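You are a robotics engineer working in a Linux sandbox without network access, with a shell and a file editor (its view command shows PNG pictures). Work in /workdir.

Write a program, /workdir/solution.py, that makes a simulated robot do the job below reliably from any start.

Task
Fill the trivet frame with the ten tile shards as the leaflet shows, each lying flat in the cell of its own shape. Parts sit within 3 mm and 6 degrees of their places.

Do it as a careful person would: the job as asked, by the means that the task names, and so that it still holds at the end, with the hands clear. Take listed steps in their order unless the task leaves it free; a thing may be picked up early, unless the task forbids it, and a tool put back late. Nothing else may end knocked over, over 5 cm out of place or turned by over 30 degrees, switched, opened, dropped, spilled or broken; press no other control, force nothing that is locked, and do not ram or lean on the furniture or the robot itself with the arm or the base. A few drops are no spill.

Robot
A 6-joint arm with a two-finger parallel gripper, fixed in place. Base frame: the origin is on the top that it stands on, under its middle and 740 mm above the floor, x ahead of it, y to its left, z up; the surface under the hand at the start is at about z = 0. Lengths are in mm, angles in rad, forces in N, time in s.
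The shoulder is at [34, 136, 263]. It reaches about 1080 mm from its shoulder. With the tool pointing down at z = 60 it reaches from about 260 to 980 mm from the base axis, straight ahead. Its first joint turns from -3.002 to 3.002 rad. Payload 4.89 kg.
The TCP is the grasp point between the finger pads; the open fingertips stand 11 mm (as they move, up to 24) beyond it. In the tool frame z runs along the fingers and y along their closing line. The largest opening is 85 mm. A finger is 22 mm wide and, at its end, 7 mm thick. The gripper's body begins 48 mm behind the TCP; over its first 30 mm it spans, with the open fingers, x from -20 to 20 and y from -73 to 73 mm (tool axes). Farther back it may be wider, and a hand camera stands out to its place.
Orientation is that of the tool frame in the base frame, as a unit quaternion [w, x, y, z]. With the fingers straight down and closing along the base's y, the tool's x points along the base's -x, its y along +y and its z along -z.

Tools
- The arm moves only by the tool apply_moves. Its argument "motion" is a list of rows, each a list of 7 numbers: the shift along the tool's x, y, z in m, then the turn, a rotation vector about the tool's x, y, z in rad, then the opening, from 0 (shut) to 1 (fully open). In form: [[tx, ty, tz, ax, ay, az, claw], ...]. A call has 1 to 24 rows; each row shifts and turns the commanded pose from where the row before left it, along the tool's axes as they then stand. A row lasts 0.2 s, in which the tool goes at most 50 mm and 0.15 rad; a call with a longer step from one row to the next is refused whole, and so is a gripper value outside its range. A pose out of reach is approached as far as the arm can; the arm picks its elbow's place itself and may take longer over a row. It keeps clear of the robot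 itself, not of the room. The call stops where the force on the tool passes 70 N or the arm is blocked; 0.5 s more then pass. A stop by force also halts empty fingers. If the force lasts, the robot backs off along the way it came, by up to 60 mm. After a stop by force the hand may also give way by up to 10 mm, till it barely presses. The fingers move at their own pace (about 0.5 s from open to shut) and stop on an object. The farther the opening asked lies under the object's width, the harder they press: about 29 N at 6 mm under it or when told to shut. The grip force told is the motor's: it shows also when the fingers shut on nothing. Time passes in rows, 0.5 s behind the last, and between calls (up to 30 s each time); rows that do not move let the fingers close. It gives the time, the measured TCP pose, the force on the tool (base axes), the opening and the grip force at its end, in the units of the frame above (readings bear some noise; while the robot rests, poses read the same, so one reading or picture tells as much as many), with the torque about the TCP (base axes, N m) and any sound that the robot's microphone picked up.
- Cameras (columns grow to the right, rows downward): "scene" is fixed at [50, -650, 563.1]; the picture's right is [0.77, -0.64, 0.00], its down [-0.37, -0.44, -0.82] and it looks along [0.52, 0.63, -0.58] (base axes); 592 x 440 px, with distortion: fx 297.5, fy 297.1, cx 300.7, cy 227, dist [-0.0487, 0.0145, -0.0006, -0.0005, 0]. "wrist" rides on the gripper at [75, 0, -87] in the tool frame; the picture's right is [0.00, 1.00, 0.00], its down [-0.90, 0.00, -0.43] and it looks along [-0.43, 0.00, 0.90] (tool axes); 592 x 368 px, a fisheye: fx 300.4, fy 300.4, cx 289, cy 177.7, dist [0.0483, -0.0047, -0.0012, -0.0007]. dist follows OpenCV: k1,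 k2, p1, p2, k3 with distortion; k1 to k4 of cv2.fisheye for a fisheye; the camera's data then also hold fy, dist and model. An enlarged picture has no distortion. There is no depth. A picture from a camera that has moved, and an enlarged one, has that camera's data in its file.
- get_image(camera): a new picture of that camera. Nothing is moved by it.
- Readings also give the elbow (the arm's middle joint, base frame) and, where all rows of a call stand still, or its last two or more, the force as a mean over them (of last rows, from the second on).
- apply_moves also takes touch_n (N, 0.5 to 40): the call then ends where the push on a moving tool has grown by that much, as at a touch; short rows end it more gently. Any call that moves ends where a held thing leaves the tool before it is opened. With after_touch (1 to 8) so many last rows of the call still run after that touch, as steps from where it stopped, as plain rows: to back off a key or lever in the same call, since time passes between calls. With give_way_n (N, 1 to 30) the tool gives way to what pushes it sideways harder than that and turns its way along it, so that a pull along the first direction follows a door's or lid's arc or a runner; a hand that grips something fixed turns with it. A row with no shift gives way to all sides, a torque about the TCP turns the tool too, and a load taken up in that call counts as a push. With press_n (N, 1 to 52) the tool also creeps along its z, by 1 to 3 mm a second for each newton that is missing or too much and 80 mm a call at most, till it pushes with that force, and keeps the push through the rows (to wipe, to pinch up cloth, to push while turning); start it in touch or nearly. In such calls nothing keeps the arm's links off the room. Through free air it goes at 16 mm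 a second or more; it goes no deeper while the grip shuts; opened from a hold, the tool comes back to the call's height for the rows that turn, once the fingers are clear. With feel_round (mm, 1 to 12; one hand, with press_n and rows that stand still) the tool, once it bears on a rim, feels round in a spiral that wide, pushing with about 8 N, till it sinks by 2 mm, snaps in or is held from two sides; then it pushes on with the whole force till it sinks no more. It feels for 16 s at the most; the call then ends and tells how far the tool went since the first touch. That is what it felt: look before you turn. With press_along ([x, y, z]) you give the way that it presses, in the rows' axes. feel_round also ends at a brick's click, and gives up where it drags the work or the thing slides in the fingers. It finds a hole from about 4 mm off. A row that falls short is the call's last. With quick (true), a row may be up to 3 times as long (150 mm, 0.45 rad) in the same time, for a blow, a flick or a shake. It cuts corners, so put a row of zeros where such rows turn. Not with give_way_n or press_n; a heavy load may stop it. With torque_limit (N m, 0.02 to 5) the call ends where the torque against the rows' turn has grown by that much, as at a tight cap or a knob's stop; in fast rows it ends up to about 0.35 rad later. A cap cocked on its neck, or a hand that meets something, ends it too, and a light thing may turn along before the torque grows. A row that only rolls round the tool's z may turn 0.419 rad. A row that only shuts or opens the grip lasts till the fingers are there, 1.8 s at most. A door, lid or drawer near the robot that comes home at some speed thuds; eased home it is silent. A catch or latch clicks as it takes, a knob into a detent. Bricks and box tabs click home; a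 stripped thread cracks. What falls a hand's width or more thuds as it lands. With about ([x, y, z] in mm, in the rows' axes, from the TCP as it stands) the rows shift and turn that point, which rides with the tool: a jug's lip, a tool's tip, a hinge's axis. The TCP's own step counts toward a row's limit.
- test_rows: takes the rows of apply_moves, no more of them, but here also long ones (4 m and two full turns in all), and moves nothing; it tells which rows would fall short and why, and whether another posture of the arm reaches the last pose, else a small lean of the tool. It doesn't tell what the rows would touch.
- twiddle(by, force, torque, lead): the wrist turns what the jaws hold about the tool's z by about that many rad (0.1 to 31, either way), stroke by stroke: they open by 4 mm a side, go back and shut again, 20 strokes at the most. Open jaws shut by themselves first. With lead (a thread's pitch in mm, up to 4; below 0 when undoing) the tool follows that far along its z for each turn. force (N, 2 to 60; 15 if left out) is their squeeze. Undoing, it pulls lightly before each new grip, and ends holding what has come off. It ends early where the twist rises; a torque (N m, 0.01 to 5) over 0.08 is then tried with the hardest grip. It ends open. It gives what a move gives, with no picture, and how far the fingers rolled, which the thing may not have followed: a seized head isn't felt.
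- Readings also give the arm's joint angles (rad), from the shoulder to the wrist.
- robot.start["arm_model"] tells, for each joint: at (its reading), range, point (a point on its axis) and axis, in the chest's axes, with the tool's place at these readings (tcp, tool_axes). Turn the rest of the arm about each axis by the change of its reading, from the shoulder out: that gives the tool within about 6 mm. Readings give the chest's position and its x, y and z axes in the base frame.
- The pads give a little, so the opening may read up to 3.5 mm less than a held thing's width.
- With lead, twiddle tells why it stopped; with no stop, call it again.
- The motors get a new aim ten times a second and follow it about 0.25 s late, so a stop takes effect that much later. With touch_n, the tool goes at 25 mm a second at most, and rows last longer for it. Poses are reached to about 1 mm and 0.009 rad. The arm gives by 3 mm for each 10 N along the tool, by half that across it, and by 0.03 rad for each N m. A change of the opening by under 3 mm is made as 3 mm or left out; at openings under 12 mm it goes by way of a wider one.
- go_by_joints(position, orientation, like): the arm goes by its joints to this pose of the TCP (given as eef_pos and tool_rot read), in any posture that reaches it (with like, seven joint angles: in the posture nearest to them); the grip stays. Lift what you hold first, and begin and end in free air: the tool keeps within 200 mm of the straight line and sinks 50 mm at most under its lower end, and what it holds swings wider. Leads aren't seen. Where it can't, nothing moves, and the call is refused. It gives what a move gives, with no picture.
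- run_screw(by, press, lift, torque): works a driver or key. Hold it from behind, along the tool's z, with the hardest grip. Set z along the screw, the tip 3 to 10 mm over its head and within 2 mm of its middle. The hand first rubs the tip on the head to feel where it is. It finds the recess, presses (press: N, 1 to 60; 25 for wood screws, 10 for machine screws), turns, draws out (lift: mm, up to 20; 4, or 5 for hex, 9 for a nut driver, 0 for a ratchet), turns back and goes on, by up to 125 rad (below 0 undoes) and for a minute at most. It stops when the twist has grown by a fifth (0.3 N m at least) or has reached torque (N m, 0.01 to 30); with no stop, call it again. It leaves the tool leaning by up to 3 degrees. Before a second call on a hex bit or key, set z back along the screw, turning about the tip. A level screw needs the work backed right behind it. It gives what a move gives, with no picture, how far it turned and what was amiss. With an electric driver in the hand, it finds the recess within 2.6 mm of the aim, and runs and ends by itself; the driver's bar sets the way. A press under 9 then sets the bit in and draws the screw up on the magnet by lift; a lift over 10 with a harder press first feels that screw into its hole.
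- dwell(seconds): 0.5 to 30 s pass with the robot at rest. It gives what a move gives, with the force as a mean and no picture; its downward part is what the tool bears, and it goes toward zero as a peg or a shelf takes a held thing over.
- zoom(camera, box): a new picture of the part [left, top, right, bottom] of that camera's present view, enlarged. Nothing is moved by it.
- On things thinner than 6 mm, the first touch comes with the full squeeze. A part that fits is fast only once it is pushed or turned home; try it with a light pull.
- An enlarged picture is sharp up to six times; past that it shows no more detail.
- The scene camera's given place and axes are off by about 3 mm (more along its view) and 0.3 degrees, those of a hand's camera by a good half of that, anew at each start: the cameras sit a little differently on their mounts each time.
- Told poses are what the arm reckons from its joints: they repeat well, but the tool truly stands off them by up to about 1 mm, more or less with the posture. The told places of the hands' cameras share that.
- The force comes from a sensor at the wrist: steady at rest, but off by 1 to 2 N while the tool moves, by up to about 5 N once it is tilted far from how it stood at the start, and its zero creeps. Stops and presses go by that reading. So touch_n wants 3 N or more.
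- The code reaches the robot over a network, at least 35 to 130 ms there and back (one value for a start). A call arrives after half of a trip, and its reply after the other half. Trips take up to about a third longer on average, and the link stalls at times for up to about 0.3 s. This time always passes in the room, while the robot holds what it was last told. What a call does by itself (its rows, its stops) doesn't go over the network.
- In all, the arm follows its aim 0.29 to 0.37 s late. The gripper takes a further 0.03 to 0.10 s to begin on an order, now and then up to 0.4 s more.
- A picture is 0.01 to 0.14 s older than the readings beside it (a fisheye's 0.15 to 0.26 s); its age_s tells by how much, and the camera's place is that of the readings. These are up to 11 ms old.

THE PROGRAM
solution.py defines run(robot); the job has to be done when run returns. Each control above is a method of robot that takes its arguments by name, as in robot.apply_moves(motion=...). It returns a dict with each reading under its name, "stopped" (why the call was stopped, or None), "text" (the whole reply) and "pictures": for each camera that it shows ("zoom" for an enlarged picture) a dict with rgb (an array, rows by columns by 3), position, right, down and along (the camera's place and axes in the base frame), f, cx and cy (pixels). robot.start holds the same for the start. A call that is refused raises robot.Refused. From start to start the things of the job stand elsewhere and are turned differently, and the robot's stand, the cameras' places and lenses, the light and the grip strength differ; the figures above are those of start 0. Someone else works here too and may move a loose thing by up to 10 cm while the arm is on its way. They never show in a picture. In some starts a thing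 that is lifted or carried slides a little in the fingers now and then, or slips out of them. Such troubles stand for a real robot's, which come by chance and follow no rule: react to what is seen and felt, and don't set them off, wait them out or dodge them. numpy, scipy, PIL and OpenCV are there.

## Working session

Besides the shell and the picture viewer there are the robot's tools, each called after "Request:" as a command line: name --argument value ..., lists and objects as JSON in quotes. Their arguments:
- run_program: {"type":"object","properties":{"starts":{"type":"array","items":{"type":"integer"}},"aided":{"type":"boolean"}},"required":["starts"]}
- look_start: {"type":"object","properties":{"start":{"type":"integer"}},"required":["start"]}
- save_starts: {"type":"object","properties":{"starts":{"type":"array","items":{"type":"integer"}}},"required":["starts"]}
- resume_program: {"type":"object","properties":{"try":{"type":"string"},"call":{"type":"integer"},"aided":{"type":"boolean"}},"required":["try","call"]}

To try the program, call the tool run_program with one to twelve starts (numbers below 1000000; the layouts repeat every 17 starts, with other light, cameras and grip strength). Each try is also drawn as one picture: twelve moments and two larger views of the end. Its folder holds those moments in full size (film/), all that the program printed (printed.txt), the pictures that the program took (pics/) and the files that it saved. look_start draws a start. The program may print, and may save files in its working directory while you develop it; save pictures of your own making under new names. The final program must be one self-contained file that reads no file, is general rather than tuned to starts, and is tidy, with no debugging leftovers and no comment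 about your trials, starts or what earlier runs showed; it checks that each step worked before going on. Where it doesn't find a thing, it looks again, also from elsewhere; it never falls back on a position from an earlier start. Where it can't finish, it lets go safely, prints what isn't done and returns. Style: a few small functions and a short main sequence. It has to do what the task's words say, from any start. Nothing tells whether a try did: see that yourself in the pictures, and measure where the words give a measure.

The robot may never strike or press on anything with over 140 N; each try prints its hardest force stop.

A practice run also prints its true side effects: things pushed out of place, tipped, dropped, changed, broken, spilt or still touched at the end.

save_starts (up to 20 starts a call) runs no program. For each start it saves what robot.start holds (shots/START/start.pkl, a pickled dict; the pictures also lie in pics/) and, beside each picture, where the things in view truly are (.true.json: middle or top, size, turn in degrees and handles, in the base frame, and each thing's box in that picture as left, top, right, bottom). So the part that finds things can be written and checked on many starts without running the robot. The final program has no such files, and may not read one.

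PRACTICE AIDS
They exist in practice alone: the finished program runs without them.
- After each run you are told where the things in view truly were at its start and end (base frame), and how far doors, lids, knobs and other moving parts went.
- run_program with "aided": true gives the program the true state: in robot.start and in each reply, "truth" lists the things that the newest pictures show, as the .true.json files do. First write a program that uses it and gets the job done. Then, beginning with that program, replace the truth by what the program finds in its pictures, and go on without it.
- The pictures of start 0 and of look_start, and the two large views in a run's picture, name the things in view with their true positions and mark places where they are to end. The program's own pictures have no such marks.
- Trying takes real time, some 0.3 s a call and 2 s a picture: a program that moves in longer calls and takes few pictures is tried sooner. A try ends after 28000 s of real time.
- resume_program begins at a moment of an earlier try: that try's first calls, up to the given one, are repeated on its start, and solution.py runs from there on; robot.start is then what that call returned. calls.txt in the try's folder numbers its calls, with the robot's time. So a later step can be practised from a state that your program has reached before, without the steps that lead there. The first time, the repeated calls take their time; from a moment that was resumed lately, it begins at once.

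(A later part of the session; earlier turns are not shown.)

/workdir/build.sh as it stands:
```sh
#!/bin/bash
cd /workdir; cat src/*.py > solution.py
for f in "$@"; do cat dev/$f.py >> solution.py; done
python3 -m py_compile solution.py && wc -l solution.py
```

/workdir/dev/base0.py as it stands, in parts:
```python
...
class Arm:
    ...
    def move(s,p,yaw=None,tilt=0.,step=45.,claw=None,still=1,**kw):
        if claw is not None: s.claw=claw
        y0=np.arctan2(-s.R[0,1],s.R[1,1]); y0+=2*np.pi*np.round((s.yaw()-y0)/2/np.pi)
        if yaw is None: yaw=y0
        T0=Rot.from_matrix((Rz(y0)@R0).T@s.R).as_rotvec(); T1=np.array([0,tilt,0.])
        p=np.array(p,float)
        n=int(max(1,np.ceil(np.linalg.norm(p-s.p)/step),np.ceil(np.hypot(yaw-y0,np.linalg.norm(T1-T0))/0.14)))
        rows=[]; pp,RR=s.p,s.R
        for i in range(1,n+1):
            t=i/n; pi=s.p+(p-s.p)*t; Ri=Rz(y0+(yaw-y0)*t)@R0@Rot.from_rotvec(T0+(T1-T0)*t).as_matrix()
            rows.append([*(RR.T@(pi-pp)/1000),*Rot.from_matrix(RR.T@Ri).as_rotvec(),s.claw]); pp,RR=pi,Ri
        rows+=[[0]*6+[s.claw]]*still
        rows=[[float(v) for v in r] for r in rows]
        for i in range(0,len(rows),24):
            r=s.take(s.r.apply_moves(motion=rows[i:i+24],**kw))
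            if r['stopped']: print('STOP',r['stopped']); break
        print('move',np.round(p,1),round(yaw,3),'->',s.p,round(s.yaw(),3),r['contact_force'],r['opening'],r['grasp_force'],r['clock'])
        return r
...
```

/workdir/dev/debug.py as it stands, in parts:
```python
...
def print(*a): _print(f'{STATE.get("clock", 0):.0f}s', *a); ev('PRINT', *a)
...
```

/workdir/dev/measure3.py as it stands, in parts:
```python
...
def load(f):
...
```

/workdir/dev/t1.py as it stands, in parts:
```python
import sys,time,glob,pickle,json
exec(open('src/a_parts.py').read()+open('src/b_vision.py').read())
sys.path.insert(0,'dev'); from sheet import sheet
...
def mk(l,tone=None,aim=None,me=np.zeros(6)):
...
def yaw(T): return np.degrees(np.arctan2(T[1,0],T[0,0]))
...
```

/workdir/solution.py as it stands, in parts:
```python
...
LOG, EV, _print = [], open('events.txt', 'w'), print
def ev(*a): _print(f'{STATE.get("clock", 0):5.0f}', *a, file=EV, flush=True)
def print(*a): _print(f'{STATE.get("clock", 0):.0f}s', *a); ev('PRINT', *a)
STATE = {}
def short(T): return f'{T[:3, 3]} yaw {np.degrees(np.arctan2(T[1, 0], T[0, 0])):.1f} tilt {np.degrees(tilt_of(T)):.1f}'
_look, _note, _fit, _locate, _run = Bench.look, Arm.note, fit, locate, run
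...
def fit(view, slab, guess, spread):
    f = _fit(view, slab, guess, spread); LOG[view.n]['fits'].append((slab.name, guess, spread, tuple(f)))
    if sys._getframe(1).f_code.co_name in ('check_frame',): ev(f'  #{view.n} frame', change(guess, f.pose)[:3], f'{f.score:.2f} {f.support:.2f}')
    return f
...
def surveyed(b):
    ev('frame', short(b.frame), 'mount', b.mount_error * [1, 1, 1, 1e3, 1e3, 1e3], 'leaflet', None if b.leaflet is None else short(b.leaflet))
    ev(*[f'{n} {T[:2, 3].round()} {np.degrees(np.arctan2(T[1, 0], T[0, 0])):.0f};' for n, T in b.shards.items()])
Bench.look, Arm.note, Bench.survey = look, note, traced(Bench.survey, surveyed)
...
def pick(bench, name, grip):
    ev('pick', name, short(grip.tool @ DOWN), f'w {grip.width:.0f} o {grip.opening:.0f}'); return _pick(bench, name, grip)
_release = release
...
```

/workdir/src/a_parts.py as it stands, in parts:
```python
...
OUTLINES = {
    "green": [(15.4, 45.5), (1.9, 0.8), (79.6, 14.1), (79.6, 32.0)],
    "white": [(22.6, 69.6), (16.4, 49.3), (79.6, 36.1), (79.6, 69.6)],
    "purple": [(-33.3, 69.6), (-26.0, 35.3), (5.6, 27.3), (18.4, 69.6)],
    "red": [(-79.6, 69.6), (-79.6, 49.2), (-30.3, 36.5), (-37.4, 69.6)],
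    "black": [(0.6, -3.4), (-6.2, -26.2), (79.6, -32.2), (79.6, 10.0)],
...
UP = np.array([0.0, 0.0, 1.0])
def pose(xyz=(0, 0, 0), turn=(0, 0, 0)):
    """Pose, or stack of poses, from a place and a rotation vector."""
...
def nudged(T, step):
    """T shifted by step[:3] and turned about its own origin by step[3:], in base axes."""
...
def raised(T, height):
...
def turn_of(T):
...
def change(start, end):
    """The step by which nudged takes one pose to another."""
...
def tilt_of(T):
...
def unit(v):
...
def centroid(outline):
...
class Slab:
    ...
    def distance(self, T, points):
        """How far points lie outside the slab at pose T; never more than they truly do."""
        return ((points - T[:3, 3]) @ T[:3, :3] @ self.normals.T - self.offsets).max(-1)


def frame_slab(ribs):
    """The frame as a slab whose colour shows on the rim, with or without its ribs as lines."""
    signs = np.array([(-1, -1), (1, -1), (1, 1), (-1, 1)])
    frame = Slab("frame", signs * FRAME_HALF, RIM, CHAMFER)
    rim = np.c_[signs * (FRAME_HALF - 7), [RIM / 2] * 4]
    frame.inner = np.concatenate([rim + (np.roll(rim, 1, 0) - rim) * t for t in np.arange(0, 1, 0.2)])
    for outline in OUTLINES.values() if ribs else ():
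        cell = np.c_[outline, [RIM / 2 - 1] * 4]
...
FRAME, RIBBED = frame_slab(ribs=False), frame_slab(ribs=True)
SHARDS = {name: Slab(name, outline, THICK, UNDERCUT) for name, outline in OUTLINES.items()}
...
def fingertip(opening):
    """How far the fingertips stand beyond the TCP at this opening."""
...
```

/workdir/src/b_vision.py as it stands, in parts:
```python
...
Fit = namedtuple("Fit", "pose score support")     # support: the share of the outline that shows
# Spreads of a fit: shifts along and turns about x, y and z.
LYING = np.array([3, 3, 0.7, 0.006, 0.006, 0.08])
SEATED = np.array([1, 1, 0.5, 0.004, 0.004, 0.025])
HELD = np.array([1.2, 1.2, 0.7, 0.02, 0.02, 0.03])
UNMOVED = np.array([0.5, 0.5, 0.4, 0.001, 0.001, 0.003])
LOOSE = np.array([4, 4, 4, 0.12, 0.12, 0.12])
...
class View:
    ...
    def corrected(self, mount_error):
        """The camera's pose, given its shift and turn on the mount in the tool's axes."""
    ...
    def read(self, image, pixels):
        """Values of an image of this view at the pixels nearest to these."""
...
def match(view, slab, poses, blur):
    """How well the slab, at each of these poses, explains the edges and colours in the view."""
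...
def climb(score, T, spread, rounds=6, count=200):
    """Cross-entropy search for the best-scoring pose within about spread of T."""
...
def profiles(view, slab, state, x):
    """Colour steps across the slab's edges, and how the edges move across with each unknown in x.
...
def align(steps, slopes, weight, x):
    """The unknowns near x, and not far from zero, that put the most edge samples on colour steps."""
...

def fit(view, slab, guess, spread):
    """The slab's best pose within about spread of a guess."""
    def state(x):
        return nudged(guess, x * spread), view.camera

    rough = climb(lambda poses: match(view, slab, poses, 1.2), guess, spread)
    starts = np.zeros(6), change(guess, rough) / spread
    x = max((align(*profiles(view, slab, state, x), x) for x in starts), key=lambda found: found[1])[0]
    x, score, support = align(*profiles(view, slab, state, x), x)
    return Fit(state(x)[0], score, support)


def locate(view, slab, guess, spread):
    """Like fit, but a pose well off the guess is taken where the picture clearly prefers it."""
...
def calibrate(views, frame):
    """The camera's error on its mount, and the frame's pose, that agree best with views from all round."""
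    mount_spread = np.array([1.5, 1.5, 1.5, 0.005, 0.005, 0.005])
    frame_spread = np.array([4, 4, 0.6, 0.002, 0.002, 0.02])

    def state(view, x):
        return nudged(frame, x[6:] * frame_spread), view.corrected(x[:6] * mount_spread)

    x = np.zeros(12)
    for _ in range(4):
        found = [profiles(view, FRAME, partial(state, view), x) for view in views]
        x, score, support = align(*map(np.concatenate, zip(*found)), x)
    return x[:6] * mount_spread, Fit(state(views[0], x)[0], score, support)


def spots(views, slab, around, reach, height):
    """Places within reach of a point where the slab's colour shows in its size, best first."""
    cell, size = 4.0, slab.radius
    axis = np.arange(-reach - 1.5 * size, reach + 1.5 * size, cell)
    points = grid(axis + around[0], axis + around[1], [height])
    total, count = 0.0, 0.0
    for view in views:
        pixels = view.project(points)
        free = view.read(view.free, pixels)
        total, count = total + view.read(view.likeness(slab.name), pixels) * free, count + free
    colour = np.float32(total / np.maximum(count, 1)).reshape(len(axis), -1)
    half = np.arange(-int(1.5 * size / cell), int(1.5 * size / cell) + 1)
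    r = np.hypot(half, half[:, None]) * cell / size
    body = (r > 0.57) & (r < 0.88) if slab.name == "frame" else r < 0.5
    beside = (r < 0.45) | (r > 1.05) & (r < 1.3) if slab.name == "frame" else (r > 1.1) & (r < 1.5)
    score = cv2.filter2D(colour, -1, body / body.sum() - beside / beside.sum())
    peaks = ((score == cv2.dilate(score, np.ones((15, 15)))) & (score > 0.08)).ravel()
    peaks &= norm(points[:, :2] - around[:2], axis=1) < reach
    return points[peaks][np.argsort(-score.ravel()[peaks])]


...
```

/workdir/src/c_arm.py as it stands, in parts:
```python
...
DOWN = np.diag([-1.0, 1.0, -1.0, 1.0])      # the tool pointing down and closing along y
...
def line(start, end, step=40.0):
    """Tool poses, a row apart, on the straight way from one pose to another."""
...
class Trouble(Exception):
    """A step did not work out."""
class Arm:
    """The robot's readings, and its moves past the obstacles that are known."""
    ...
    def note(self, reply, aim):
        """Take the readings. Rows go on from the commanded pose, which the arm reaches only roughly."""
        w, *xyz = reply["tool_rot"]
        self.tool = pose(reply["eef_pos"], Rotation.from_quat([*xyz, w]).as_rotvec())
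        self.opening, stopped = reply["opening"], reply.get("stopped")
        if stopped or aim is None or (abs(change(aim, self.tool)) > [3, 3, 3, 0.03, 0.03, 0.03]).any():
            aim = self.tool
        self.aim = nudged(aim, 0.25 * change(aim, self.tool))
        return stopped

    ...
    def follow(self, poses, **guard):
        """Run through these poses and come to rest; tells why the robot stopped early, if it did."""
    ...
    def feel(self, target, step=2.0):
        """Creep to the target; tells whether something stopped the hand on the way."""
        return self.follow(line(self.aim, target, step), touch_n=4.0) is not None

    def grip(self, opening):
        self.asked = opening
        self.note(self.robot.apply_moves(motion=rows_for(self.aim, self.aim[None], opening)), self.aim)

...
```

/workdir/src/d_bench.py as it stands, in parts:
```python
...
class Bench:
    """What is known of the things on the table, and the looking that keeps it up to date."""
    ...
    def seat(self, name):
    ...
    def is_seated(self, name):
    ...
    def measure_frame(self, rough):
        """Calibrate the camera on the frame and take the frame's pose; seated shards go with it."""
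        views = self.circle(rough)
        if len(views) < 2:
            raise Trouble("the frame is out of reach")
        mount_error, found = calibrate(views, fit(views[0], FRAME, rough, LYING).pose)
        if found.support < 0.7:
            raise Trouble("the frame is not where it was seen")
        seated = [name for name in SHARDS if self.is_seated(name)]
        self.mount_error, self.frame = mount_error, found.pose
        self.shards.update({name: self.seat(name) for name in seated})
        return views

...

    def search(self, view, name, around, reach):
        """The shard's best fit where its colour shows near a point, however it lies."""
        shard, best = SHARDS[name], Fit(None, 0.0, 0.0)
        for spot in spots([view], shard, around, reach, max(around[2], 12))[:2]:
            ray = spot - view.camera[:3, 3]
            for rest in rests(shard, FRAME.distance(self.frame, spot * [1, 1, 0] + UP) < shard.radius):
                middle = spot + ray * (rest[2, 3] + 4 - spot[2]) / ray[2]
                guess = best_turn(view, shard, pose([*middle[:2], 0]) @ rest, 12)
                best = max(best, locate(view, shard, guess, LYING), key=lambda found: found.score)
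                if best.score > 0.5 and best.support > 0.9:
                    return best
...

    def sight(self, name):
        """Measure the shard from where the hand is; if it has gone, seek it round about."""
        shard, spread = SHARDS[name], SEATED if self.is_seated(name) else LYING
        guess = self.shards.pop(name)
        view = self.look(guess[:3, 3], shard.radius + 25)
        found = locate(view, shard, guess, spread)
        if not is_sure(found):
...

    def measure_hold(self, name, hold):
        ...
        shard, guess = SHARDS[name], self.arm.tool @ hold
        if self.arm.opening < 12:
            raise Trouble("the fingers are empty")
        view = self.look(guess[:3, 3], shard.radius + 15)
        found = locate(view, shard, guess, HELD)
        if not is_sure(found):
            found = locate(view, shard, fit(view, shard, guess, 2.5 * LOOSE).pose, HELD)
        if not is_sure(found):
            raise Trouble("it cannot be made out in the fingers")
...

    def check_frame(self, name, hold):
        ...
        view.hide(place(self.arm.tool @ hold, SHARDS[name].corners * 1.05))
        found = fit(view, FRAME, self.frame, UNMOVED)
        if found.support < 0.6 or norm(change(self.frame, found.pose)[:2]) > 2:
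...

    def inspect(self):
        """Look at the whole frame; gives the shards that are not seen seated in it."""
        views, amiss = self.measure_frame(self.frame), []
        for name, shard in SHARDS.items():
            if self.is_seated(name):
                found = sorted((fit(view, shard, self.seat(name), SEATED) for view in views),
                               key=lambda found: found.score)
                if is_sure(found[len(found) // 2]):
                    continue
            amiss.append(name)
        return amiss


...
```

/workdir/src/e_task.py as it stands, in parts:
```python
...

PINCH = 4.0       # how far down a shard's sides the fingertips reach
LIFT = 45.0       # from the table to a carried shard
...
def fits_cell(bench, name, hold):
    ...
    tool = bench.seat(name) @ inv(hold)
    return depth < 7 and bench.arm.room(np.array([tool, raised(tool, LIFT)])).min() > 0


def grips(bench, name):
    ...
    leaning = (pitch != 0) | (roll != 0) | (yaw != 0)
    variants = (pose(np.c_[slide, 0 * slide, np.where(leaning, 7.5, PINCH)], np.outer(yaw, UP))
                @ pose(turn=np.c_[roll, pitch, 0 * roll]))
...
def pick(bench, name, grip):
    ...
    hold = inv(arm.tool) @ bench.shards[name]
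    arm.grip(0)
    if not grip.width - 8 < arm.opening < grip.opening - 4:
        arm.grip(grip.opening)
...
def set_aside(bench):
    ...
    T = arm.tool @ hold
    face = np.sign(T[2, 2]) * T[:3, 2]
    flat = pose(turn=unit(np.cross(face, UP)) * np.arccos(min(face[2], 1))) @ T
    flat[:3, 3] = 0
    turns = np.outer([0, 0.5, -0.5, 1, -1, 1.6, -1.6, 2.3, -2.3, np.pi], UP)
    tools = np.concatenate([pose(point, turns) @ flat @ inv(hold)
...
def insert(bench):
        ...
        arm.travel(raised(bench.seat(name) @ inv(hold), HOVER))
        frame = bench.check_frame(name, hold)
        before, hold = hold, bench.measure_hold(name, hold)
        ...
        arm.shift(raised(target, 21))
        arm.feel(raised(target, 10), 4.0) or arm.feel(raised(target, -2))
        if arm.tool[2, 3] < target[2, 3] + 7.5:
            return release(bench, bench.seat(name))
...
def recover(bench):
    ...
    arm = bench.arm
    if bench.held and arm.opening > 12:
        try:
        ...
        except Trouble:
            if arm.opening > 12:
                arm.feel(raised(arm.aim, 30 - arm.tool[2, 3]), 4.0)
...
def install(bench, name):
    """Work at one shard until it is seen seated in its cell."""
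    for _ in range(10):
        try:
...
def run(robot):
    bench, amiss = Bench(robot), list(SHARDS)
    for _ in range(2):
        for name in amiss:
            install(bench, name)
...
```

```bash
cd /workdir && cat > dev/t3.py <<'E'
exec(open('dev/t1.py').read().split("if __name__")[0]); exec(open('dev/show.py').read())
def V(l,me=None):
    v=mk(l,l['tone'],l['aim'],l['me'] if me is None else me)
    return v
def truth(l,name):
    for t in (l['truth']['things'] if isinstance(l['truth'],dict) else l['truth']):
        if t['name'].split()[0]==name: return t
if __name__=='__main__':
  for s in (4,13):
    L=pickle.load(open(f'runs/009_start{s}/log.pkl','rb'))
    C=[l for l in L if l['tag']=='circle']
    print(s,len(L),len(C),truth(C[0],'trivet'))
    for k in range(0,min(len(C),12),4):
        vs=[V(l,np.zeros(6)) for l in C[k:k+4]]
        f0=Fit(*C[0]['fits'][0][3]); 
        T0=pose([*f0.pose[:2,3],11],UP*np.radians(yaw(f0.pose)))
        me,f=calibrate(vs,T0)
        print(k,f0.pose[:3,3],'->',f.pose[:3,3],np.degrees(turn_of(f.pose)),me*[1,1,1,1e3,1e3,1e3],f.score,f.support)
E
python3 dev/t3.py
```

```text
4 186 12 {'name': 'trivet frame', 'centre': [530.0, -220.0, 11.0], 'size': [192.0, 172.0, 22.0], 'yaw': 180.0, 'tilt': 0, 'foot_top_z': [0.0, 22.0]}
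0 [ 531.4  -220.39   12.87] -> [ 530.16 -220.42   11.26] [  0.    -0.02 179.93] [-1.05 -0.    1.94  1.01 -0.58 -0.98] 0.5931325914143656 1.0
4 [ 531.4  -220.39   12.87] -> [ 530.1  -220.49   11.17] [  0.02  -0.03 179.97] [-0.89  0.1   2.09  0.93 -1.3   0.31] 0.5861751717788461 1.0
8 [ 531.4  -220.39   12.87] -> [ 529.19 -223.48   11.35] [  -0.03    0.   -178.93] [-1.    0.02  1.53  0.34 -0.76  2.25] 0.552942901154877 1.0
13 191 16 {'name': 'trivet frame', 'centre': [576.0, -257.0, 11.0], 'size': [192.0, 172.0, 22.0], 'yaw': 179.0, 'tilt': 0, 'foot_top_z': [0.0, 22.0]}
0 [ 574.36 -255.76   11.9 ] -> [ 575.53 -257.42   11.01] [ -0.05   0.04 178.4 ] [ 0.52  1.2   0.73 -1.99  1.57 -0.07] 0.5904530297078334 1.0
4 [ 574.36 -255.76   11.9 ] -> [ 575.67 -257.2    11.09] [  0.01   0.03 178.52] [ 0.6   1.06  0.6  -2.62  1.58 -1.08] 0.5804821752464303 1.0
8 [ 574.36 -255.76   11.9 ] -> [ 575.63 -257.4    11.05] [ -0.01  -0.03 178.56] [ 0.76  1.03  0.82 -2.82  0.79 -1.14] 0.5728306890894213 1.0
```

```bash
cd /workdir && for s in 4 13; do grep -n -B3 -A2 "STOP" runs/009_start$s/events.txt | grep -v "as much as was asked" | grep -B3 -A2 STOP | cut -c1-260 | head -40; echo; done; grep -c . runs/009_start4/events.txt; grep "release at" runs/009_start*/events.txt
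```

```text
182-  577   #70 sight grey [536.6 -78.   10.7] yaw 24.6 tilt 0.7 d [23.2 10.7  0. ] [-0.3  0.6 -4.6] near 0.16 far 0.40 sup 0.98
183-  580   #71 sight grey [536.6 -78.2  10.7] yaw 24.7 tilt 0.7 d [-0.1 -0.2  0. ] [0.  0.  0.1] near 0.58 far 0.58 sup 0.98
184-  580 pick grey [539.9 -85.1  38.5] yaw -68.0 tilt 0.7 w 36 o 48
185:  585 STOP stopped in row 1: the held thing left the tool; the commanded pose is now the measured one [540.9, -85.2, 41.0] 0.0 [-0.3, 0.1, 1.3]
186-  587 PRINT grey shard: the fingers did not close on it
187-  587 recover [541.  -85.   40.7] 48.0
--
200-  623 recover [531.2 -90.7  40.7] 48.0
201-  627   #76 sight grey [517.3 -88.4  10.6] yaw 33.9 tilt 0.6 d [-10.   -4.6  -0.4] [ 0.1 -1.   3.3] near 0.49 far 0.53 sup 0.94
202-  627 pick grey [521.7 -94.7  38.4] yaw -58.9 tilt 0.6 w 36 o 48
203:  634 STOP stopped in row 3: the held thing left the tool; the commanded pose is now the measured one [521.7, -95.1, 71.4] 0.0 [0.2, 0.2, 0.1]
204-  634 PRINT grey shard: stopped in row 3: the held thing left the tool; the commanded pose is now the measured one
205-  634 recover [521.7 -95.1  71.4] 0.0
--
220-  678 recover [438.8 -14.5  41.3] 47.2
221-  683   #82 sight pink [428.   -4.7  11.4] yaw -96.7 tilt 0.4 d [-10.    1.9   0.2] [-0.1  0.1  0.3] near 0.54 far 0.57 sup 0.98
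222-  683 pick pink [428.7 -12.9  39.2] yaw -98.6 tilt 0.4 w 35 o 47
223:  689 STOP stopped in row 1: the force on the tool passed its limit at 70 N (the readings are from after the stop); the commanded pose is now the measured one [428.6, -12.8, 41.1] 0.0 [1.3, 0.2, 1.4]
224-  690 PRINT pink shard: the fingers did not close on it
225-  690 recover [428.4 -12.8  40.9] 47.2
--
237-  727 recover [415.6 -11.2  40.9] 47.2
238-  731   #86 sight pink [406.   -3.3  11.4] yaw -89.9 tilt 0.7 d [-8.3  0.2  0.1] [-0.   0.2  1.9] near 0.56 far 0.58 sup 1.00
239-  731 pick pink [407.8 -11.2  39.2] yaw -91.8 tilt 0.7 w 35 o 47
240:  737 STOP stopped in row 1: the force on the tool passed its limit at 120 N (the readings are from after the stop); the commanded pose is now the measured one [407.6, -11.2, 41.0] 0.0 [-0.6, -0.2, -0.3]
241-  738 PRINT pink shard: the fingers did not close on it
242-  738 recover [407.6 -10.9  41.1] 47.2
243-  743   #87 sight pink [394.8  -2.2  11.3] yaw -88.8 tilt 0.5 d [-11.2   1.1  -0.2] [ 0.3 -0.1  1. ] near 0.54 far 0.57 sup 1.00
244-  743 pick pink [396.6 -10.2  39.1] yaw -90.8 tilt 0.5 w 35 o 47
245:  748 STOP stopped in row 1: the force on the tool passed its limit at 70 N (the readings are from after the stop); the commanded pose is now the measured one [396.8, -10.2, 41.0] 0.0 [-3.9, 1.5, 12.4]
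246-  750 PRINT pink shard: the fingers did not close on it
247-  750 recover [396.7 -10.1  41.3] 47.6
248-  754   #88 sight pink [388.2  -2.3  11.2] yaw -88.3 tilt 0.4 d [-6.5 -0.1 -0.1] [-0.  -0.   0.6] near 0.57 far 0.58 sup 1.00
249-  754 pick pink [390.2 -10.3  38.9] yaw -90.2 tilt 0.4 w 35 o 47
250:  759 STOP stopped in row 1: the force on the tool passed its limit at 70 N (the readings are from after the stop); the commanded pose is now the measured one [390.4, -10.5, 40.9] 0.0 [0.6, -0.7, -1.2]
251-  761 PRINT pink shard: the fingers did not close on it
252-  761 recover [390.6 -10.5  40.9] 47.2
253-  765   #89 sight pink [378.8  -1.8  11.3] yaw -86.2 tilt 0.5 d [-9.5  0.5  0.1] [-0.   0.   2.1] near 0.53 far 0.56 sup 1.00
254-  765 pick pink [381.   -9.7  39.1] yaw -88.1 tilt 0.5 w 35 o 47
255:  771 STOP stopped in row 1: the force on the tool passed its limit at 70 N (the readings are from after the stop); the commanded pose is now the measured one [381.3, -9.3, 41.0] 0.0 [-0.2, 0.3, -0.2]

4-   44   #9 sight green [ 845.3 -353.5    9.4] yaw -173.7 tilt 0.3 d [-1.2  3.2  0.9] [ 0.2 -0.2  0.6] near 0.64 far 0.66 sup 1.00
5-   44 pick green [ 837.3 -355.3   37.2] yaw 5.2 tilt 0.3 w 33 o 45
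6-   52   #10 measure_hold green [ 845.4 -354.8   54.5] yaw -174.3 tilt 0.6 d [ 0.6 -1.4  0.2] [-0.3 -0.3 -0.6] near 0.62 far 0.63 sup 1.00
7:   54 STOP stopped in row 4: the held thing left the tool; the commanded pose is now the measured one [708.5, -331.5, 80.3] 0.0 [0.0, 0.0, 0.3]
8-   54 PRINT green shard: stopped in row 4: the held thing left the tool; the commanded pose is now the measured one
9-   54 recover [ 708.5 -331.5   80.3] 0.0
--
174-  486   #54 sight grey [ 445.1 -386.7    9.9] yaw -79.1 tilt 0.9 d [-2.7 20.8 -0.2] [-0.7  0.1 -0.8] near 0.18 far 0.43 sup 1.00
175-  489   #55 sight grey [ 444.9 -386.6   10. ] yaw -79.0 tilt 0.9 d [-0.2  0.1  0.1] [0.1 0.  0. ] near 0.57 far 0.57 sup 1.00
176-  489 pick grey [ 437.3 -388.    37.7] yaw -171.8 tilt 0.9 w 36 o 48
177:  496 STOP stopped in row 3: the held thing left the tool; the commanded pose is now the measured one [437.3, -388.2, 70.3] 0.0 [-0.6, 0.7, 0.5]
178-  496 PRINT grey shard: stopped in row 3: the held thing left the tool; the commanded pose is now the measured one
179-  496 recover [ 437.3 -388.2   70.3] 0.0
--
190-  526 recover [ 442.6 -409.1   40.2] 47.3
191-  530   #61 sight grey [ 448.5 -398.8   10. ] yaw -76.4 tilt 0.4 d [-1.1  7.7 -0.1] [-0.1  0.   1.5] near 0.55 far 0.57 sup 1.00
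192-  530 pick grey [ 440.9 -401.1   37.7] yaw -169.1 tilt 0.4 w 36 o 48
193:  535 STOP stopped in row 1: the held thing left the tool; the commanded pose is now the measured one [441.3, -401.3, 40.7] 0.0 [-0.5, 0.7, 1.3]
194-  537 PRINT grey shard: the fingers did not close on it
195-  537 recover [ 441.3 -401.3   40.5] 48.4
--
214-  593 recover [ 333.4 -241.1   40.5] 47.3
215-  597   #69 sight pink [ 338.3 -231.6   10.9] yaw -160.5 tilt 0.6 d [-2.1  6.2  0.1] [0.  0.  1.7] near 0.57 far 0.58 sup 1.00
216-  597 pick pink [ 331.2 -235.9   38.6] yaw -162.5 tilt 0.6 w 35 o 47
217:  602 STOP stopped in row 1: the force on the tool passed its limit at 70 N (the readings are from after the stop); the commanded pose is now the measured one [331.0, -236.2, 39.6] 33.6 [0.5, -0.2, 2.5]
218-  604 PRINT pink shard: the fingers are empty
219-  604 recover [ 330.7 -235.4   84.2] 0.0
--
223-  616 recover [ 329.2 -229.9   40.8] 46.7
224-  620   #71 sight pink [ 332.5 -217.2   10.4] yaw -159.6 tilt 0.2 d [-3.2  9.  -0.1] [-0.  -0.2  0.7] near 0.54 far 0.57 sup 1.00
225-  620 pick pink [ 325.6 -221.4   38.3] yaw -161.6 tilt 0.2 w 35 o 47
226:  626 STOP stopped in row 1: the force on the tool passed its limit at 114 N (the readings are from after the stop); the commanded pose is now the measured one [325.4, -221.3, 40.7] 0.0 [-1.0, 0.3, -0.7]
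227-  627 PRINT pink shard: the fingers did not close on it
228-  627 recover [ 325.5 -221.3   40.9] 47.3
--
241-  666 recover [ 335.  -254.    40.5] 47.3
242-  671   #76 sight pink [ 341.  -245.1   10.5] yaw -162.8 tilt 0.1 d [-1.1  4.7 -0.1] [ 0.1 -0.1 -1.2] near 0.59 far 0.60 sup 1.00
243-  671 pick pink [ 333.8 -248.9   38.3] yaw -164.8 tilt 0.1 w 35 o 47
244:  676 STOP stopped in row 1: the force on the tool passed its limit at 70 N (the readings are from after the stop); the commanded pose is now the measured one [333.7, -250.1, 40.9] 0.0 [-0.1, 0.0, 0.6]
245-  677 PRINT pink shard: the fingers did not close on it

569
runs/009_start13/events.txt:  221 release at [0.8 0.2 0.4]
runs/009_start13/events.txt:  249 release at [ 0.5 -0.1  0.1]
runs/009_start13/events.txt:  858 release at [-1.5  0.1  0.4]
runs/009_start13/events.txt:  975 release at [ 0.4 -0.7  0.4]
runs/009_start13/events.txt: 1046 release at [0. 0. 0.]
runs/009_start13/events.txt: 1251 release at [-0.4 -0.2 -0. ]
runs/009_start13/events.txt: 1390 release at [0. 0. 0.]
runs/009_start4/events.txt:   84 release at [-0.1  0.1  6.6]
runs/009_start4/events.txt:  242 release at [0.9 0.1 0.3]
runs/009_start4/events.txt:  269 release at [-0.5  0.2 -0.2]
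runs/009_start4/events.txt:  652 release at [0. 0. 0.]
runs/009_start4/events.txt:  930 release at [-0.1 -0.7 -0.2]
runs/009_start4/events.txt: 1486 release at [0. 0. 0.]
```

```bash
cd /workdir && cat > dev/t4.py <<'E'
exec(open('dev/t3.py').read().split("if __name__=='__main__':\n  for s")[0])
def tpose(t):
    n=t['name'].split()[0]; T=pose(t['centre'],UP*np.radians(t['yaw']))
    o=np.array(OUTLINES[n]); T=T@pose([*(centroid(o)-(o.min(0)+o.max(0))/2),0]); T[2,3]=np.mean(t['foot_top_z']); return T
if __name__=='__main__':
  rng=np.random.default_rng(0); R=[]
  for s,me in ((4,[-.95,.05,2.2,1e-3,-1e-3,-.4e-3]),(13,[.6,1.1,.7,-2.3e-3,1.5e-3,-.6e-3])):
    L=pickle.load(open(f'runs/009_start{s}/log.pkl','rb')); seen={}
    for i,l in enumerate(L):
        if l['tag'] not in('sight','measure_hold') or not l['fits']: continue
        n=l['fits'][0][0]; t=truth(l,n)
        if t is None or seen.get((n,l['tag']),0)>=2 or norm(np.array(t['centre'][:2])-l['aim'][:2])>25: continue
        seen[n,l['tag']]=seen.get((n,l['tag']),0)+1
        G=tpose(t); v=V(l,np.array(me)); g=nudged(G,rng.normal(size=6)*[1,1,.3,0,0,.02])
        a=fit(v,SHARDS[n],g,LYING if l['tag']=='sight' else HELD); b=fit(v,SHARDS[n],g,LOOSE)
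        print(s,i,l['tag'][:5],n,t['tilt'],t['foot_top_z'],err(a.pose,G).round(1),f'{a.score:.2f} {a.support:.2f}',err(b.pose,G).round(1),f'{b.score-a.score:.3f}')
E
python3 dev/t4.py
```

```text
4 9 sight green 0 [0.0, 17.0] [ 0.3 -0.1  0.7 -0.1 -0.1 -0.2] 0.63 1.00 [ 0.5 -0.2  0.3 -0.4 -0.3 -0.2] 0.003
4 10 sight green 0 [0.0, 17.0] [-0.3 -0.2  0.3 -0.1 -0.2 -0.4] 0.63 1.00 [-0.2 -0.2  0.  -0.2 -0.3 -0.3] 0.024
4 12 measu green 0 [45.0, 62.0] [ 0.3 -0.8  0.4 -0.6 -0.4 -0.2] 0.62 1.00 [ 0.3 -0.7  0.6 -0.3 -0.5  0. ] 0.026
4 14 measu green 1 [42.0, 60.0] [ 0.5 -0.7  0.6  0.1 -0.   0. ] 0.54 1.00 [-1.1 -0.8  3.6  1.1  3.6 -0. ] 0.055
4 16 sight white 0 [0.0, 17.0] [ 0.7 -0.6  0.7 -0.1 -0.2  0.3] 0.61 1.00 [ 0.8 -0.6  0.4 -0.1 -0.8  0.3] 0.013
4 19 sight white 0 [0.0, 17.0] [ 0.3 -0.7  0.5 -0.1 -0.1  0.2] 0.62 1.00 [ 0.4 -0.8  0.3 -0.3 -0.4  0.2] 0.006
4 29 sight purple 0 [0.0, 17.0] [ 0.3 -0.8  0.   0.1  0.  -0.2] 0.66 1.00 [ 0.5 -0.8 -0.3 -0.2 -0.3 -0.3] 0.002
4 30 measu purple 0 [45.0, 62.0] [ 0.3 -0.2  0.6  0.  -0.6 -0.2] 0.62 1.00 [ 0.4 -0.2  0.5 -0.2 -0.6 -0.4] 0.019
4 32 measu purple 1 [43.0, 60.0] [ 1.2 -1.   0.7  0.1 -0.2  0.2] 0.66 1.00 [ 1.2 -1.1  0.8 -0.1 -0.3  0.4] 0.028
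4 33 sight purple 0 [16.0, 33.0] [ 0.4 -1.   0.4  0.1  0.3 -0.2] 0.58 1.00 [ 0.3 -0.9  0.2  0.3  0.9 -0.3] 0.011
4 34 sight red 0 [0.0, 17.0] [ 0.5 -0.3  0.2  0.  -0.1 -0.2] 0.64 1.00 [ 0.5 -0.5 -0.1 -0.2  0.1 -0.3] 0.002
4 35 measu red 0 [45.0, 62.0] [-0.1 -0.1  0.5 -0.2 -0.4 -0.4] 0.52 1.00 [-0.  -0.1  0.5 -0.1 -0.7 -0.3] 0.017
4 37 measu red 0 [43.0, 60.0] [ 0.3  0.1  0.4 -0.1 -0.2  0.3] 0.58 1.00 [ 0.4  0.2  0.3 -0.  -0.3  0.2] 0.005
4 38 sight red 0 [16.0, 33.0] [-0.2  0.   0.7 -0.   0.1 -0.4] 0.56 1.00 [-0.2  0.1  0.7  0.4  0.3 -0.2] 0.008
4 39 sight black 0 [0.0, 17.0] [ 0.4  0.2  0.7  0.  -0.  -0. ] 0.63 0.88 [ 0.4  0.4  1.2  0.5  0.1 -0.1] 0.006
4 40 sight black 0 [0.0, 17.0] [ 0.4  0.1  0.9 -0.2 -0.   0.3] 0.56 0.92 [0.5 0.4 1.5 0.1 0.1 0.3] 0.019
4 52 sight yellow 0 [0.0, 17.0] [ 0.5 -0.8  0.5  0.1  0.1 -0.5] 0.54 0.80 [ 0.8 -0.4  0.6  0.2  2.5 -0.8] 0.060
4 53 sight yellow 0 [0.0, 17.0] [ 1.6  0.2  1.7 -0.2  0.4 -0.4] 0.58 1.00 [ 1.6 -0.1  1.5  0.1  1.2 -0.5] 0.034
4 63 sight grey 0 [0.0, 17.0] [ 0.4  0.2  0.4 -0.2 -0.1 -0.5] 0.56 0.98 [ 0.5  0.3  0.4 -0.1 -0.6 -0.4] 0.010
4 64 sight grey 0 [0.0, 17.0] [ 0.4 -0.3  0.7 -0.2 -0.1  0.4] 0.56 0.98 [ 0.5 -0.4  0.4 -0.5 -0.4  0.4] 0.003
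4 78 measu grey 0 [46.0, 63.0] [-0.5  0.1  0.  -0.  -0.5  0. ] 0.59 1.00 [-0.5  0.1  0.   0.1 -0.6  0.1] 0.008
4 80 sight pink 0 [0.0, 17.0] [ 1.   0.1  0.1 -0.1 -0.  -0.4] 0.60 1.00 [ 1.   0.2  0.3 -0.1  0.3 -0.4] 0.006
4 81 sight pink 0 [0.0, 17.0] [ 0.7 -0.1  0.9  0.   0.1  0. ] 0.58 1.00 [ 0.7 -0.   1.  -0.1  0.6 -0.1] 0.011
4 90 sight orange 0 [0.0, 17.0] [ 0.2 -0.6  0.7  0.1 -0.2  0.2] 0.58 1.00 [ 0.2 -0.5  0.8  0.5 -0.7  0.3] 0.010
4 91 sight orange 0 [0.0, 17.0] [ 0.3 -0.6  0.2 -0.  -0.1  0.4] 0.59 1.00 [ 0.2 -0.6  0.5 -0.  -0.4  0.4] 0.012
4 104 sight blue 0 [0.0, 17.0] [ 0.7 -0.1 -0.7 -0.   0.1 -0.4] 0.63 1.00 [ 0.7 -0.1 -0.7 -0.2 -0.  -0.4] 0.002
4 105 measu blue 0 [45.0, 62.0] [-0.2 -0.3 -0.4 -0.2 -0.5 -0.5] 0.63 1.00 [-0.1 -0.3 -0.5 -0.2 -0.6 -0.4] 0.002
4 107 measu blue 1 [44.0, 62.0] [-0.  -0.8 -0.5 -0.2  0.4 -0. ] 0.61 1.00 [ 0.1 -0.8 -0.7  0.2  0.4  0. ] 0.020
4 108 sight blue 0 [16.0, 33.0] [ 0.6 -0.5  0.2  0.  -0.   0.2] 0.60 1.00 [ 0.6 -0.6  0.3 -0.5  0.   0.2] 0.005
4 167 measu pink 0 [45.0, 62.0] [ 0.  -0.5 -0.4 -1.3  1.1 -0.7] 0.52 0.97 [ 0.  -0.6 -0.8 -1.3  0.9 -0.7] 0.012
13 9 sight green 0 [0.0, 17.0] [-0.6 -0.9  0.3  0.2 -0.3  0.4] 0.65 1.00 [-0.5 -0.9  0.1  0.5 -0.5  0.3] 0.009
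13 10 measu green 0 [45.0, 62.0] [-0.4 -1.1  0.3 -0.1 -0.4 -0.4] 0.61 1.00 [-0.4 -1.2  0.2 -0.1 -0.4 -0.4] 0.023
13 11 sight white 0 [0.0, 17.0] [-0.5 -1.   0.7 -0.1 -0.1 -0.4] 0.62 1.00 [-0.4 -1.1  0.6 -0.4 -0.3 -0.4] 0.008
13 12 sight white 0 [0.0, 17.0] [-0.2 -0.8  0.5 -0.1 -0.2 -0. ] 0.62 1.00 [-0.2 -0.8  0.5 -0.1 -0.4 -0. ] 0.008
13 21 sight purple 0 [0.0, 17.0] [-0.6 -0.2  0.  -0.1  0.1 -0.3] 0.60 0.92 [-0.6 -0.3 -0.1 -0.2  0.3 -0.4] 0.004
13 22 measu purple 0 [45.0, 62.0] [-0.9 -0.9  0.3 -0.4 -0.   0. ] 0.62 1.00 [-1.  -1.   0.2 -0.4  0.1 -0. ] 0.040
13 24 measu purple 0 [42.0, 60.0] [-0.4 -0.2 -0.1  0.4  0.  -0.4] 0.69 1.00 [-0.4 -0.3  0.   0.3  0.  -0.3] 0.006
13 25 sight purple 0 [16.0, 33.0] [-0.3 -0.  -0.2 -0.1  0.  -0.2] 0.53 1.00 [-0.4 -0.1 -0.2 -0.4  0.5 -0.1] 0.003
13 26 sight red 0 [0.0, 17.0] [ 0.4 -1.6  0.2 -0.  -0.   0.4] 0.61 0.98 [ 0.3 -1.5  0.4  0.3 -0.4  0.4] 0.006
13 27 measu red 0 [45.0, 62.0] [-0.7 -1.1  0.3 -0.2 -0.3  0. ] 0.57 1.00 [-0.7 -1.   0.4  0.1 -0.4  0.3] 0.013
13 29 measu red 3 [41.0, 60.0] [-1.2 -0.   0.3 -1.  -2.4 -0.3] 0.63 1.00 [-1.2 -0.2  0.2 -1.1 -2.5  0.1] 0.051
13 30 sight red 0 [16.0, 33.0] [-0.1  0.   0.4 -0.1 -0.  -0.4] 0.55 0.96 [ 3.8 -1.2  5.9 -1.  -1.6 -0.4] 0.048
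13 32 sight yellow 0 [0.0, 17.0] [-0.1 -0.5  1.3 -0.1 -0.4 -0.2] 0.58 1.00 [-0.1 -0.3  1.5  1.1 -1.8  0.1] 0.035
13 33 sight yellow 0 [0.0, 17.0] [-1.3 -0.9  1.2 -0.4 -0.3  0.1] 0.58 1.00 [-1.3 -0.9  1.2 -1.  -0.6  0. ] 0.044
13 49 sight grey 0 [0.0, 17.0] [-0.6 -0.9  0.5 -0.   0.3 -0.2] 0.56 1.00 [-0.5 -1.   0.7 -0.6  0.5 -0.1] 0.014
13 50 sight grey 0 [0.0, 17.0] [-0.8 -0.2  0.6 -0.1  0.2  0.1] 0.57 1.00 [-0.8 -0.3  0.5 -0.7  0.5  0.2] 0.014
13 67 sight pink 0 [0.0, 17.0] [-0.7 -0.4  0.9 -0.   0.1 -0.2] 0.58 1.00 [-0.6 -0.3  1.2  0.4  0.3 -0.2] 0.022
13 68 sight pink 0 [0.0, 17.0] [-0.4 -0.4  0.9 -0.1  0.  -0. ] 0.56 1.00 [-0.2 -0.4  1.4 -0.2  0.1 -0.1] 0.039
13 78 sight orange 0 [0.0, 17.0] [-0.5 -0.8  0.5 -0.1 -0.1  0.4] 0.62 1.00 [-0.5 -0.7  0.7  0.6 -0.9  0.5] 0.011
13 79 sight orange 0 [0.0, 17.0] [-0.6 -0.7  0.6 -0.  -0.1 -0.2] 0.60 1.00 [-0.6 -0.7  0.8  0.1 -0.7 -0. ] 0.009
13 97 sight blue 0 [0.0, 17.0] [-1.2 -0.8 -0.3  0.  -0.1 -0.2] 0.66 1.00 [-1.2 -0.8 -0.4  0.2 -0.  -0.3] 0.005
13 98 measu blue 0 [45.0, 62.0] [-0.  -0.7 -0.   0.  -0.1 -0.1] 0.69 1.00 [-0.  -0.8 -0.1 -0.3 -0.1  0. ] -0.005
13 100 measu blue 1 [43.0, 60.0] [-0.4 -1.   0.4  0.4 -0.1 -0.3] 0.63 1.00 [-0.4 -0.9  0.4  0.7 -0.1 -0.4] 0.011
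13 101 sight blue 0 [16.0, 33.0] [-1.  -0.4  0.1  0.  -0.1  0.1] 0.57 1.00 [ 2.3 -0.5  5.7 -1.7 -4.1  0.1] 0.038
13 111 measu white 0 [45.0, 62.0] [ 0.1 -0.5  0.5 -0.  -0.6 -0.3] 0.62 1.00 [ 0.3 -0.2  0.5  0.4 -0.9  0.2] 0.005
13 113 measu white 1 [41.0, 59.0] [-0.2 -0.3  0.3 -0.1 -0.2  0.5] 0.66 1.00 [-0.3 -0.5  0.2 -0.7 -0.1  0.8] 0.007
13 121 measu yellow 0 [45.0, 62.0] [-0.4 -0.3  0.7 -0.6 -0.7 -0.2] 0.59 1.00 [-0.5 -0.3  0.8 -0.7 -0.6 -0.3] 0.008
13 149 measu grey 0 [45.0, 62.0] [ 0.1 -0.8  0.2 -0.  -0.8 -0.1] 0.62 1.00 [ 0.  -0.8  0.3  0.2 -0.7 -0. ] 0.012
13 151 measu grey 1 [42.0, 61.0] [-0.1 -0.3 -0.3 -0.  -0.2 -0.6] 0.52 0.97 [-0.2 -0.4 -0.4 -0.  -0.2 -0.6] 0.008
13 168 measu pink 0 [45.0, 62.0] [-0.1 -0.   0.6 -0.2  0.3 -0.4] 0.57 1.00 [-0.2  0.   0.5 -0.3  0.4 -0.6] 0.016
13 180 measu orange 0 [45.0, 62.0] [-0.9 -0.4  0.1 -0.1 -0.6 -0. ] 0.63 1.00 [-0.9 -0.5  0.   0.  -0.7 -0. ] 0.023
```

```bash
cd /workdir && python3 - <<'E'
import re
def sub(f,a,b,n=1):
    s=open(f).read(); assert s.count(a)>=1,(f,a); open(f,'w').write(s.replace(a,b) if n==0 else s.replace(a,b,n))
A,B,C,D,T=[f'src/{x}.py' for x in('a_parts','b_vision','c_arm','d_bench','e_task')]
sub(A,'''        return ((points - T[:3, 3]) @ T[:3, :3] @ self.normals.T - self.offsets).max(-1)
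''','''        return ((points - T[:3, 3]) @ T[:3, :3] @ self.normals.T - self.offsets).max(-1)

    def laid(self, T):
        """The pose in which the slab lies on the table, on the face that is lowest at pose T."""
        face = np.argmin(self.normals @ T[2, :3])
        down = T[:3, :3] @ self.normals[face]
        level = pose(turn=unit(np.cross(UP, down)) * np.arccos(min(-down[2], 1))) @ T
        level[:3, 3] = *T[:2, 3], self.offsets[face]
        return level
''')
s=open(B).read()
i,j=s.index('def fit(view, slab'),s.index('def spots(')
s=s[:i]+'''def aligned(views, slab, state, x):
    """Align the slab in several views at once; state(view, x) gives its pose and that view's camera."""
    found = [profiles(view, slab, partial(state, view), x) for view in views]
    return align(*map(np.concatenate, zip(*found)), x)


def fit(views, slab, guess, spread):
    """The slab's best pose within about spread of a guess."""
    def state(view, x):
        return nudged(guess, x * spread), view.camera

    def score(poses):
        return np.mean([match(view, slab, poses, 1.2) for view in views], axis=0)

    starts = np.zeros(6), change(guess, climb(score, guess, spread)) / spread
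    x = max((aligned(views, slab, state, x) for x in starts), key=lambda found: found[1])[0]
    x, *quality = aligned(views, slab, state, x)
    return Fit(nudged(guess, x * spread), *quality)


def is_sure(found):
    return found.support > 0.75 and found.score > 0.4


def likelier(expected, loose):
    """Of two fits the expected one, unless the pictures clearly prefer the other."""
    return expected if expected.score > loose.score - 0.075 else loose


def calibrate(views, rough):
    """The camera's error on its mount, and the frame's pose, that agree best with views from all round."""
    mount_spread = np.array([1.5, 1.5, 1.5, 0.005, 0.005, 0.005])
    frame_spread = np.array([4, 4, 0.2, 0.001, 0.001, 0.02])
    frame = FRAME.laid(fit(views[:1], FRAME, rough, LOOSE * [1, 1, 0.3, 0.03, 0.03, 0.7]).pose)

    def state(view, x):
        return nudged(frame, x[6:] * frame_spread), view.corrected(x[:6] * mount_spread)

    x = np.zeros(12)
    for _ in range(4):
        x, *quality = aligned(views, FRAME, state, x)
    return x[:6] * mount_spread, Fit(state(views[0], x)[0], *quality)


'''+s[j:]
s=s.replace("LYING = np.array([3, 3, 0.7, 0.006, 0.006, 0.08])","LYING = np.array([3, 3, 0.3, 0.004, 0.004, 0.08])").replace("SEATED = np.array([1, 1, 0.5,","SEATED = np.array([1, 1, 0.3,").replace("HELD = np.array([1.2, 1.2, 0.7,","HELD = np.array([1.2, 1.2, 0.5,")
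open(B,'w').write(s)

sub(C,'''        self.opening, stopped = reply["opening"], reply.get("stopped")''','''        self.opening, stopped = reply["opening"], (reply.get("stopped") or "").split(";")[0]''')
sub(C,'''        return self.follow(line(self.aim, target, step), touch_n=4.0) is not None
''','''        return self.follow(line(self.aim, target, step), touch_n=4.0) is not None

    def is_holding(self):
        return self.opening > self.asked + 2.5
''')

sub(D,"calibrate(views, fit(views[0], FRAME, rough, LYING).pose)","calibrate(views, rough)")
sub(D,'''    def search(self, view''','''    def locate(self, views, name, guess):
        """The shard's fit near a guess: in its cell or on the table, unless the views show otherwise."""
        shard, eye = SHARDS[name], views[0].camera[:3, 3]
        loose = fit(views, shard, guess, LOOSE)
        off = change(self.seat(name), loose.pose)
        if norm(off[:2]) < 10 and norm(off[3:]) < 0.3:
            return likelier(fit(views, shard, self.seat(name), SEATED), loose)
        rest, ray = shard.laid(loose.pose), loose.pose[:3, 3] - eye
        rest[:3, 3] = eye + ray * (rest[2, 3] - eye[2]) / ray[2]
        lying = fit(views, shard, rest, LYING)
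        return likelier(lying._replace(pose=shard.laid(lying.pose)), loose)

    def search(self, view''')
sub(D,"best = max(best, locate(view, shard, guess, LYING), key","best = max(best, self.locate([view], name, guess), key")
sub(D,'''        shard, spread = SHARDS[name], SEATED if self.is_seated(name) else LYING
        guess = self.shards.pop(name)
''','''        shard, guess = SHARDS[name], self.shards.pop(name)
''')
sub(D,"found = locate(view, shard, guess, spread)","found = self.locate([view], name, guess)")
sub(D,'''        if self.arm.opening < 12:
            raise Trouble("the fingers are empty")
        view = self.look(guess[:3, 3], shard.radius + 15)
        found = locate(view, shard, guess, HELD)
        if not is_sure(found):
            found = locate(view, shard, fit(view, shard, guess, 2.5 * LOOSE).pose, HELD)
''','''        if not self.arm.is_holding():
            raise Trouble("the fingers are empty")
        views = [self.look(guess[:3, 3], shard.radius + 15)]
        found = likelier(fit(views, shard, guess, HELD), fit(views, shard, guess, LOOSE))
        if not is_sure(found):
            found = fit(views, shard, fit(views, shard, guess, 2.5 * LOOSE).pose, HELD)
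''')
sub(D,"found = fit(view, FRAME, self.frame, UNMOVED)","found = fit([view], FRAME, self.frame, UNMOVED)")
s=open(D).read()
i=s.index('    def inspect(self)')
s=s[:i]+'''    def inspect(self):
        """Look at the whole frame from all round; gives the shards that are not seen seated in it."""
        views = self.measure_frame(self.frame)
        for name in SHARDS:
            if self.is_seated(name):
                found = self.locate(views, name, self.shards.pop(name))
                if is_sure(found):
                    self.shards[name] = found.pose
        return [name for name in SHARDS if not self.is_seated(name)]
'''
open(D,'w').write(s)

sub(T,"PINCH = 4.0       # how far down a shard's sides the fingertips reach","PINCH = 5.5       # how far down a shard's sides the fingertips reach\nSQUEEZE = 9.0     # how far under a shard's width the fingers are told to close")
sub(T,"return depth < 7 and","return depth < PINCH + 2.5 and")
sub(T,"np.where(leaning, 7.5, PINCH)","PINCH + 3 * leaning")
sub(T,'''    arm.grip(0)
    if not grip.width - 8 < arm.opening < grip.opening - 4:''','''    arm.grip(grip.width - SQUEEZE)
    if not arm.is_holding() or arm.opening > grip.opening - 4:''')
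sub(T,'''    face = np.sign(T[2, 2]) * T[:3, 2]
    flat = pose(turn=unit(np.cross(face, UP)) * np.arccos(min(face[2], 1))) @ T
    flat[:3, 3] = 0
''','''    flat = SHARDS[name].laid(T)
    flat[:3, 3] = 0
''')
sub(T,"arm.feel(raised(target, 10), 4.0) or arm.feel(raised(target, -2))\n        if arm.tool[2, 3] < target[2, 3] + 7.5:","arm.feel(raised(target, 11), 4.0) or arm.feel(raised(target, -2))\n        if arm.tool[2, 3] < target[2, 3] + PINCH + 3:")
sub(T,"if bench.held and arm.opening > 12:","if bench.held and arm.is_holding():")
sub(T,"            if arm.opening > 12:","            if arm.is_holding():")
sub(T,"for _ in range(10):","for _ in range(4):")
sub(T,"    for _ in range(2):\n        for name in amiss","    for _ in range(1):\n        for name in amiss")
E
cat > dev/debug.py <<'E'


# ---- development wrapper
import pickle, sys, time, traceback
np.set_printoptions(precision=1, suppress=True, linewidth=170)
LOG, EV, _print = [], open('events.txt', 'w'), print
def ev(*a): _print(f'{STATE.get("clock", 0):5.0f}', *a, file=EV, flush=True)
def print(*a): _print(f'{STATE.get("clock", 0):.0f}s', *a); ev('PRINT', *a)
STATE = {}
def short(T): return f'{T[:3, 3]} yaw {np.degrees(np.arctan2(T[1, 0], T[0, 0])):.1f} tilt {np.degrees(tilt_of(T)):.1f}'
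_look, _note, _fit, _run = Bench.look, Arm.note, fit, run
def look(self, aim, radius):
    v = _look(self, aim, radius); v.n = len(LOG)
    LOG.append(dict(tag=sys._getframe(1).f_code.co_name, aim=np.array(aim), p=v.tool[:3, 3].copy(), R=v.tool[:3, :3].copy(), opening=self.arm.opening,
        pic=dict(rgb=v.rgb.astype(np.uint8), f=v.f, cx=v.centre[0], cy=v.centre[1], right=v.told[:3, 0], down=v.told[:3, 1], along=v.told[:3, 2], position=v.told[:3, 3]),
        me=self.mount_error.copy(), tone=v.table_tone, frame=self.frame, leaflet=self.leaflet, shards=dict(self.shards), held=self.held, fits=[], truth=STATE.get('truth'), clock=STATE.get('clock')))
    return v
def note(self, reply, aim):
    STATE['clock'] = reply['clock']; STATE['calls'] = STATE.get('calls', 0) + 1
    if reply.get('stopped') and 'as was asked' not in reply['stopped']: ev('STOP', reply['stopped'].split(';')[0], reply['eef_pos'], reply['opening'], reply['contact_force'])
    elif norm(reply['contact_force']) > 15: ev('FORCE', reply['eef_pos'], reply['opening'], reply['contact_force'])
    if reply.get('sound') or 'thud' in reply['text']: ev('SOUND', reply.get('sound'), reply['eef_pos'])
    return _note(self, reply, aim)
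def fit(views, slab, guess, spread):
    f = _fit(views, slab, guess, spread); LOG[views[0].n]['fits'].append((slab.name, guess, spread, tuple(f)))
    if sys._getframe(1).f_code.co_name in ('check_frame',): ev(f'  #{views[0].n} frame', change(guess, f.pose)[:3], f'{f.score:.2f} {f.support:.2f}')
    return f
_likelier = likelier
def likelier(a, b):
    f = _likelier(a, b); fr = sys._getframe(1); loc = fr.f_locals; c = change(loc['guess'], f.pose)
    tag = fr.f_code.co_name if fr.f_code.co_name != 'locate' else sys._getframe(2).f_code.co_name
    ev(f'  #{loc["views"][0].n}', tag, loc['name'], short(f.pose), 'd', c[:3], np.degrees(c[3:]), f'near {a.score:.2f} far {b.score:.2f} sup {f.support:.2f}', 'LOOSE' if f is b else '')
    return f
def traced(f, after=None):
    def g(*a, **k):
        ev(f.__name__, *[x for x in a if isinstance(x, str)], a[0].arm.tool[:3, 3], a[0].arm.opening); r = f(*a, **k)
        if after: after(*a)
        return r
    return g
def surveyed(b):
    ev('frame', short(b.frame), 'mount', b.mount_error * [1, 1, 1, 1e3, 1e3, 1e3], 'leaflet', None if b.leaflet is None else short(b.leaflet))
    ev(*[f'{n} {T[:2, 3].round()} {np.degrees(np.arctan2(T[1, 0], T[0, 0])):.0f};' for n, T in b.shards.items()])
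Bench.look, Arm.note, Bench.survey = look, note, traced(Bench.survey, surveyed)
_pick = pick
def pick(bench, name, grip):
    ev('pick', name, short(grip.tool @ DOWN), f'w {grip.width:.0f} o {grip.opening:.0f}'); _pick(bench, name, grip); ev('  opening', bench.arm.opening)
_release = release
def release(bench, rest):
    ev('release at', change(rest, bench.arm.tool @ bench.held[1]) * [1, 1, 1, 57, 57, 57], 'tips z', round(bench.arm.tool[2, 3] - fingertip(bench.arm.opening), 1)); return _release(bench, rest)
set_aside, drag, recover = map(traced, (set_aside, drag, recover))
def run(robot):
    zoom = robot.zoom; t0 = time.time()
    def z(**k):
        r = zoom(**k); STATE['truth'] = r.get('truth'); return r
    robot.zoom = z
    try: _run(robot)
    finally: pickle.dump(LOG, open('log.pkl', 'wb')); ev('cpu', round(time.process_time()), 'real', round(time.time() - t0), 'calls', STATE['calls'], 'pics', len(LOG))
E
./build.sh debug
```

```text
1234 solution.py
```

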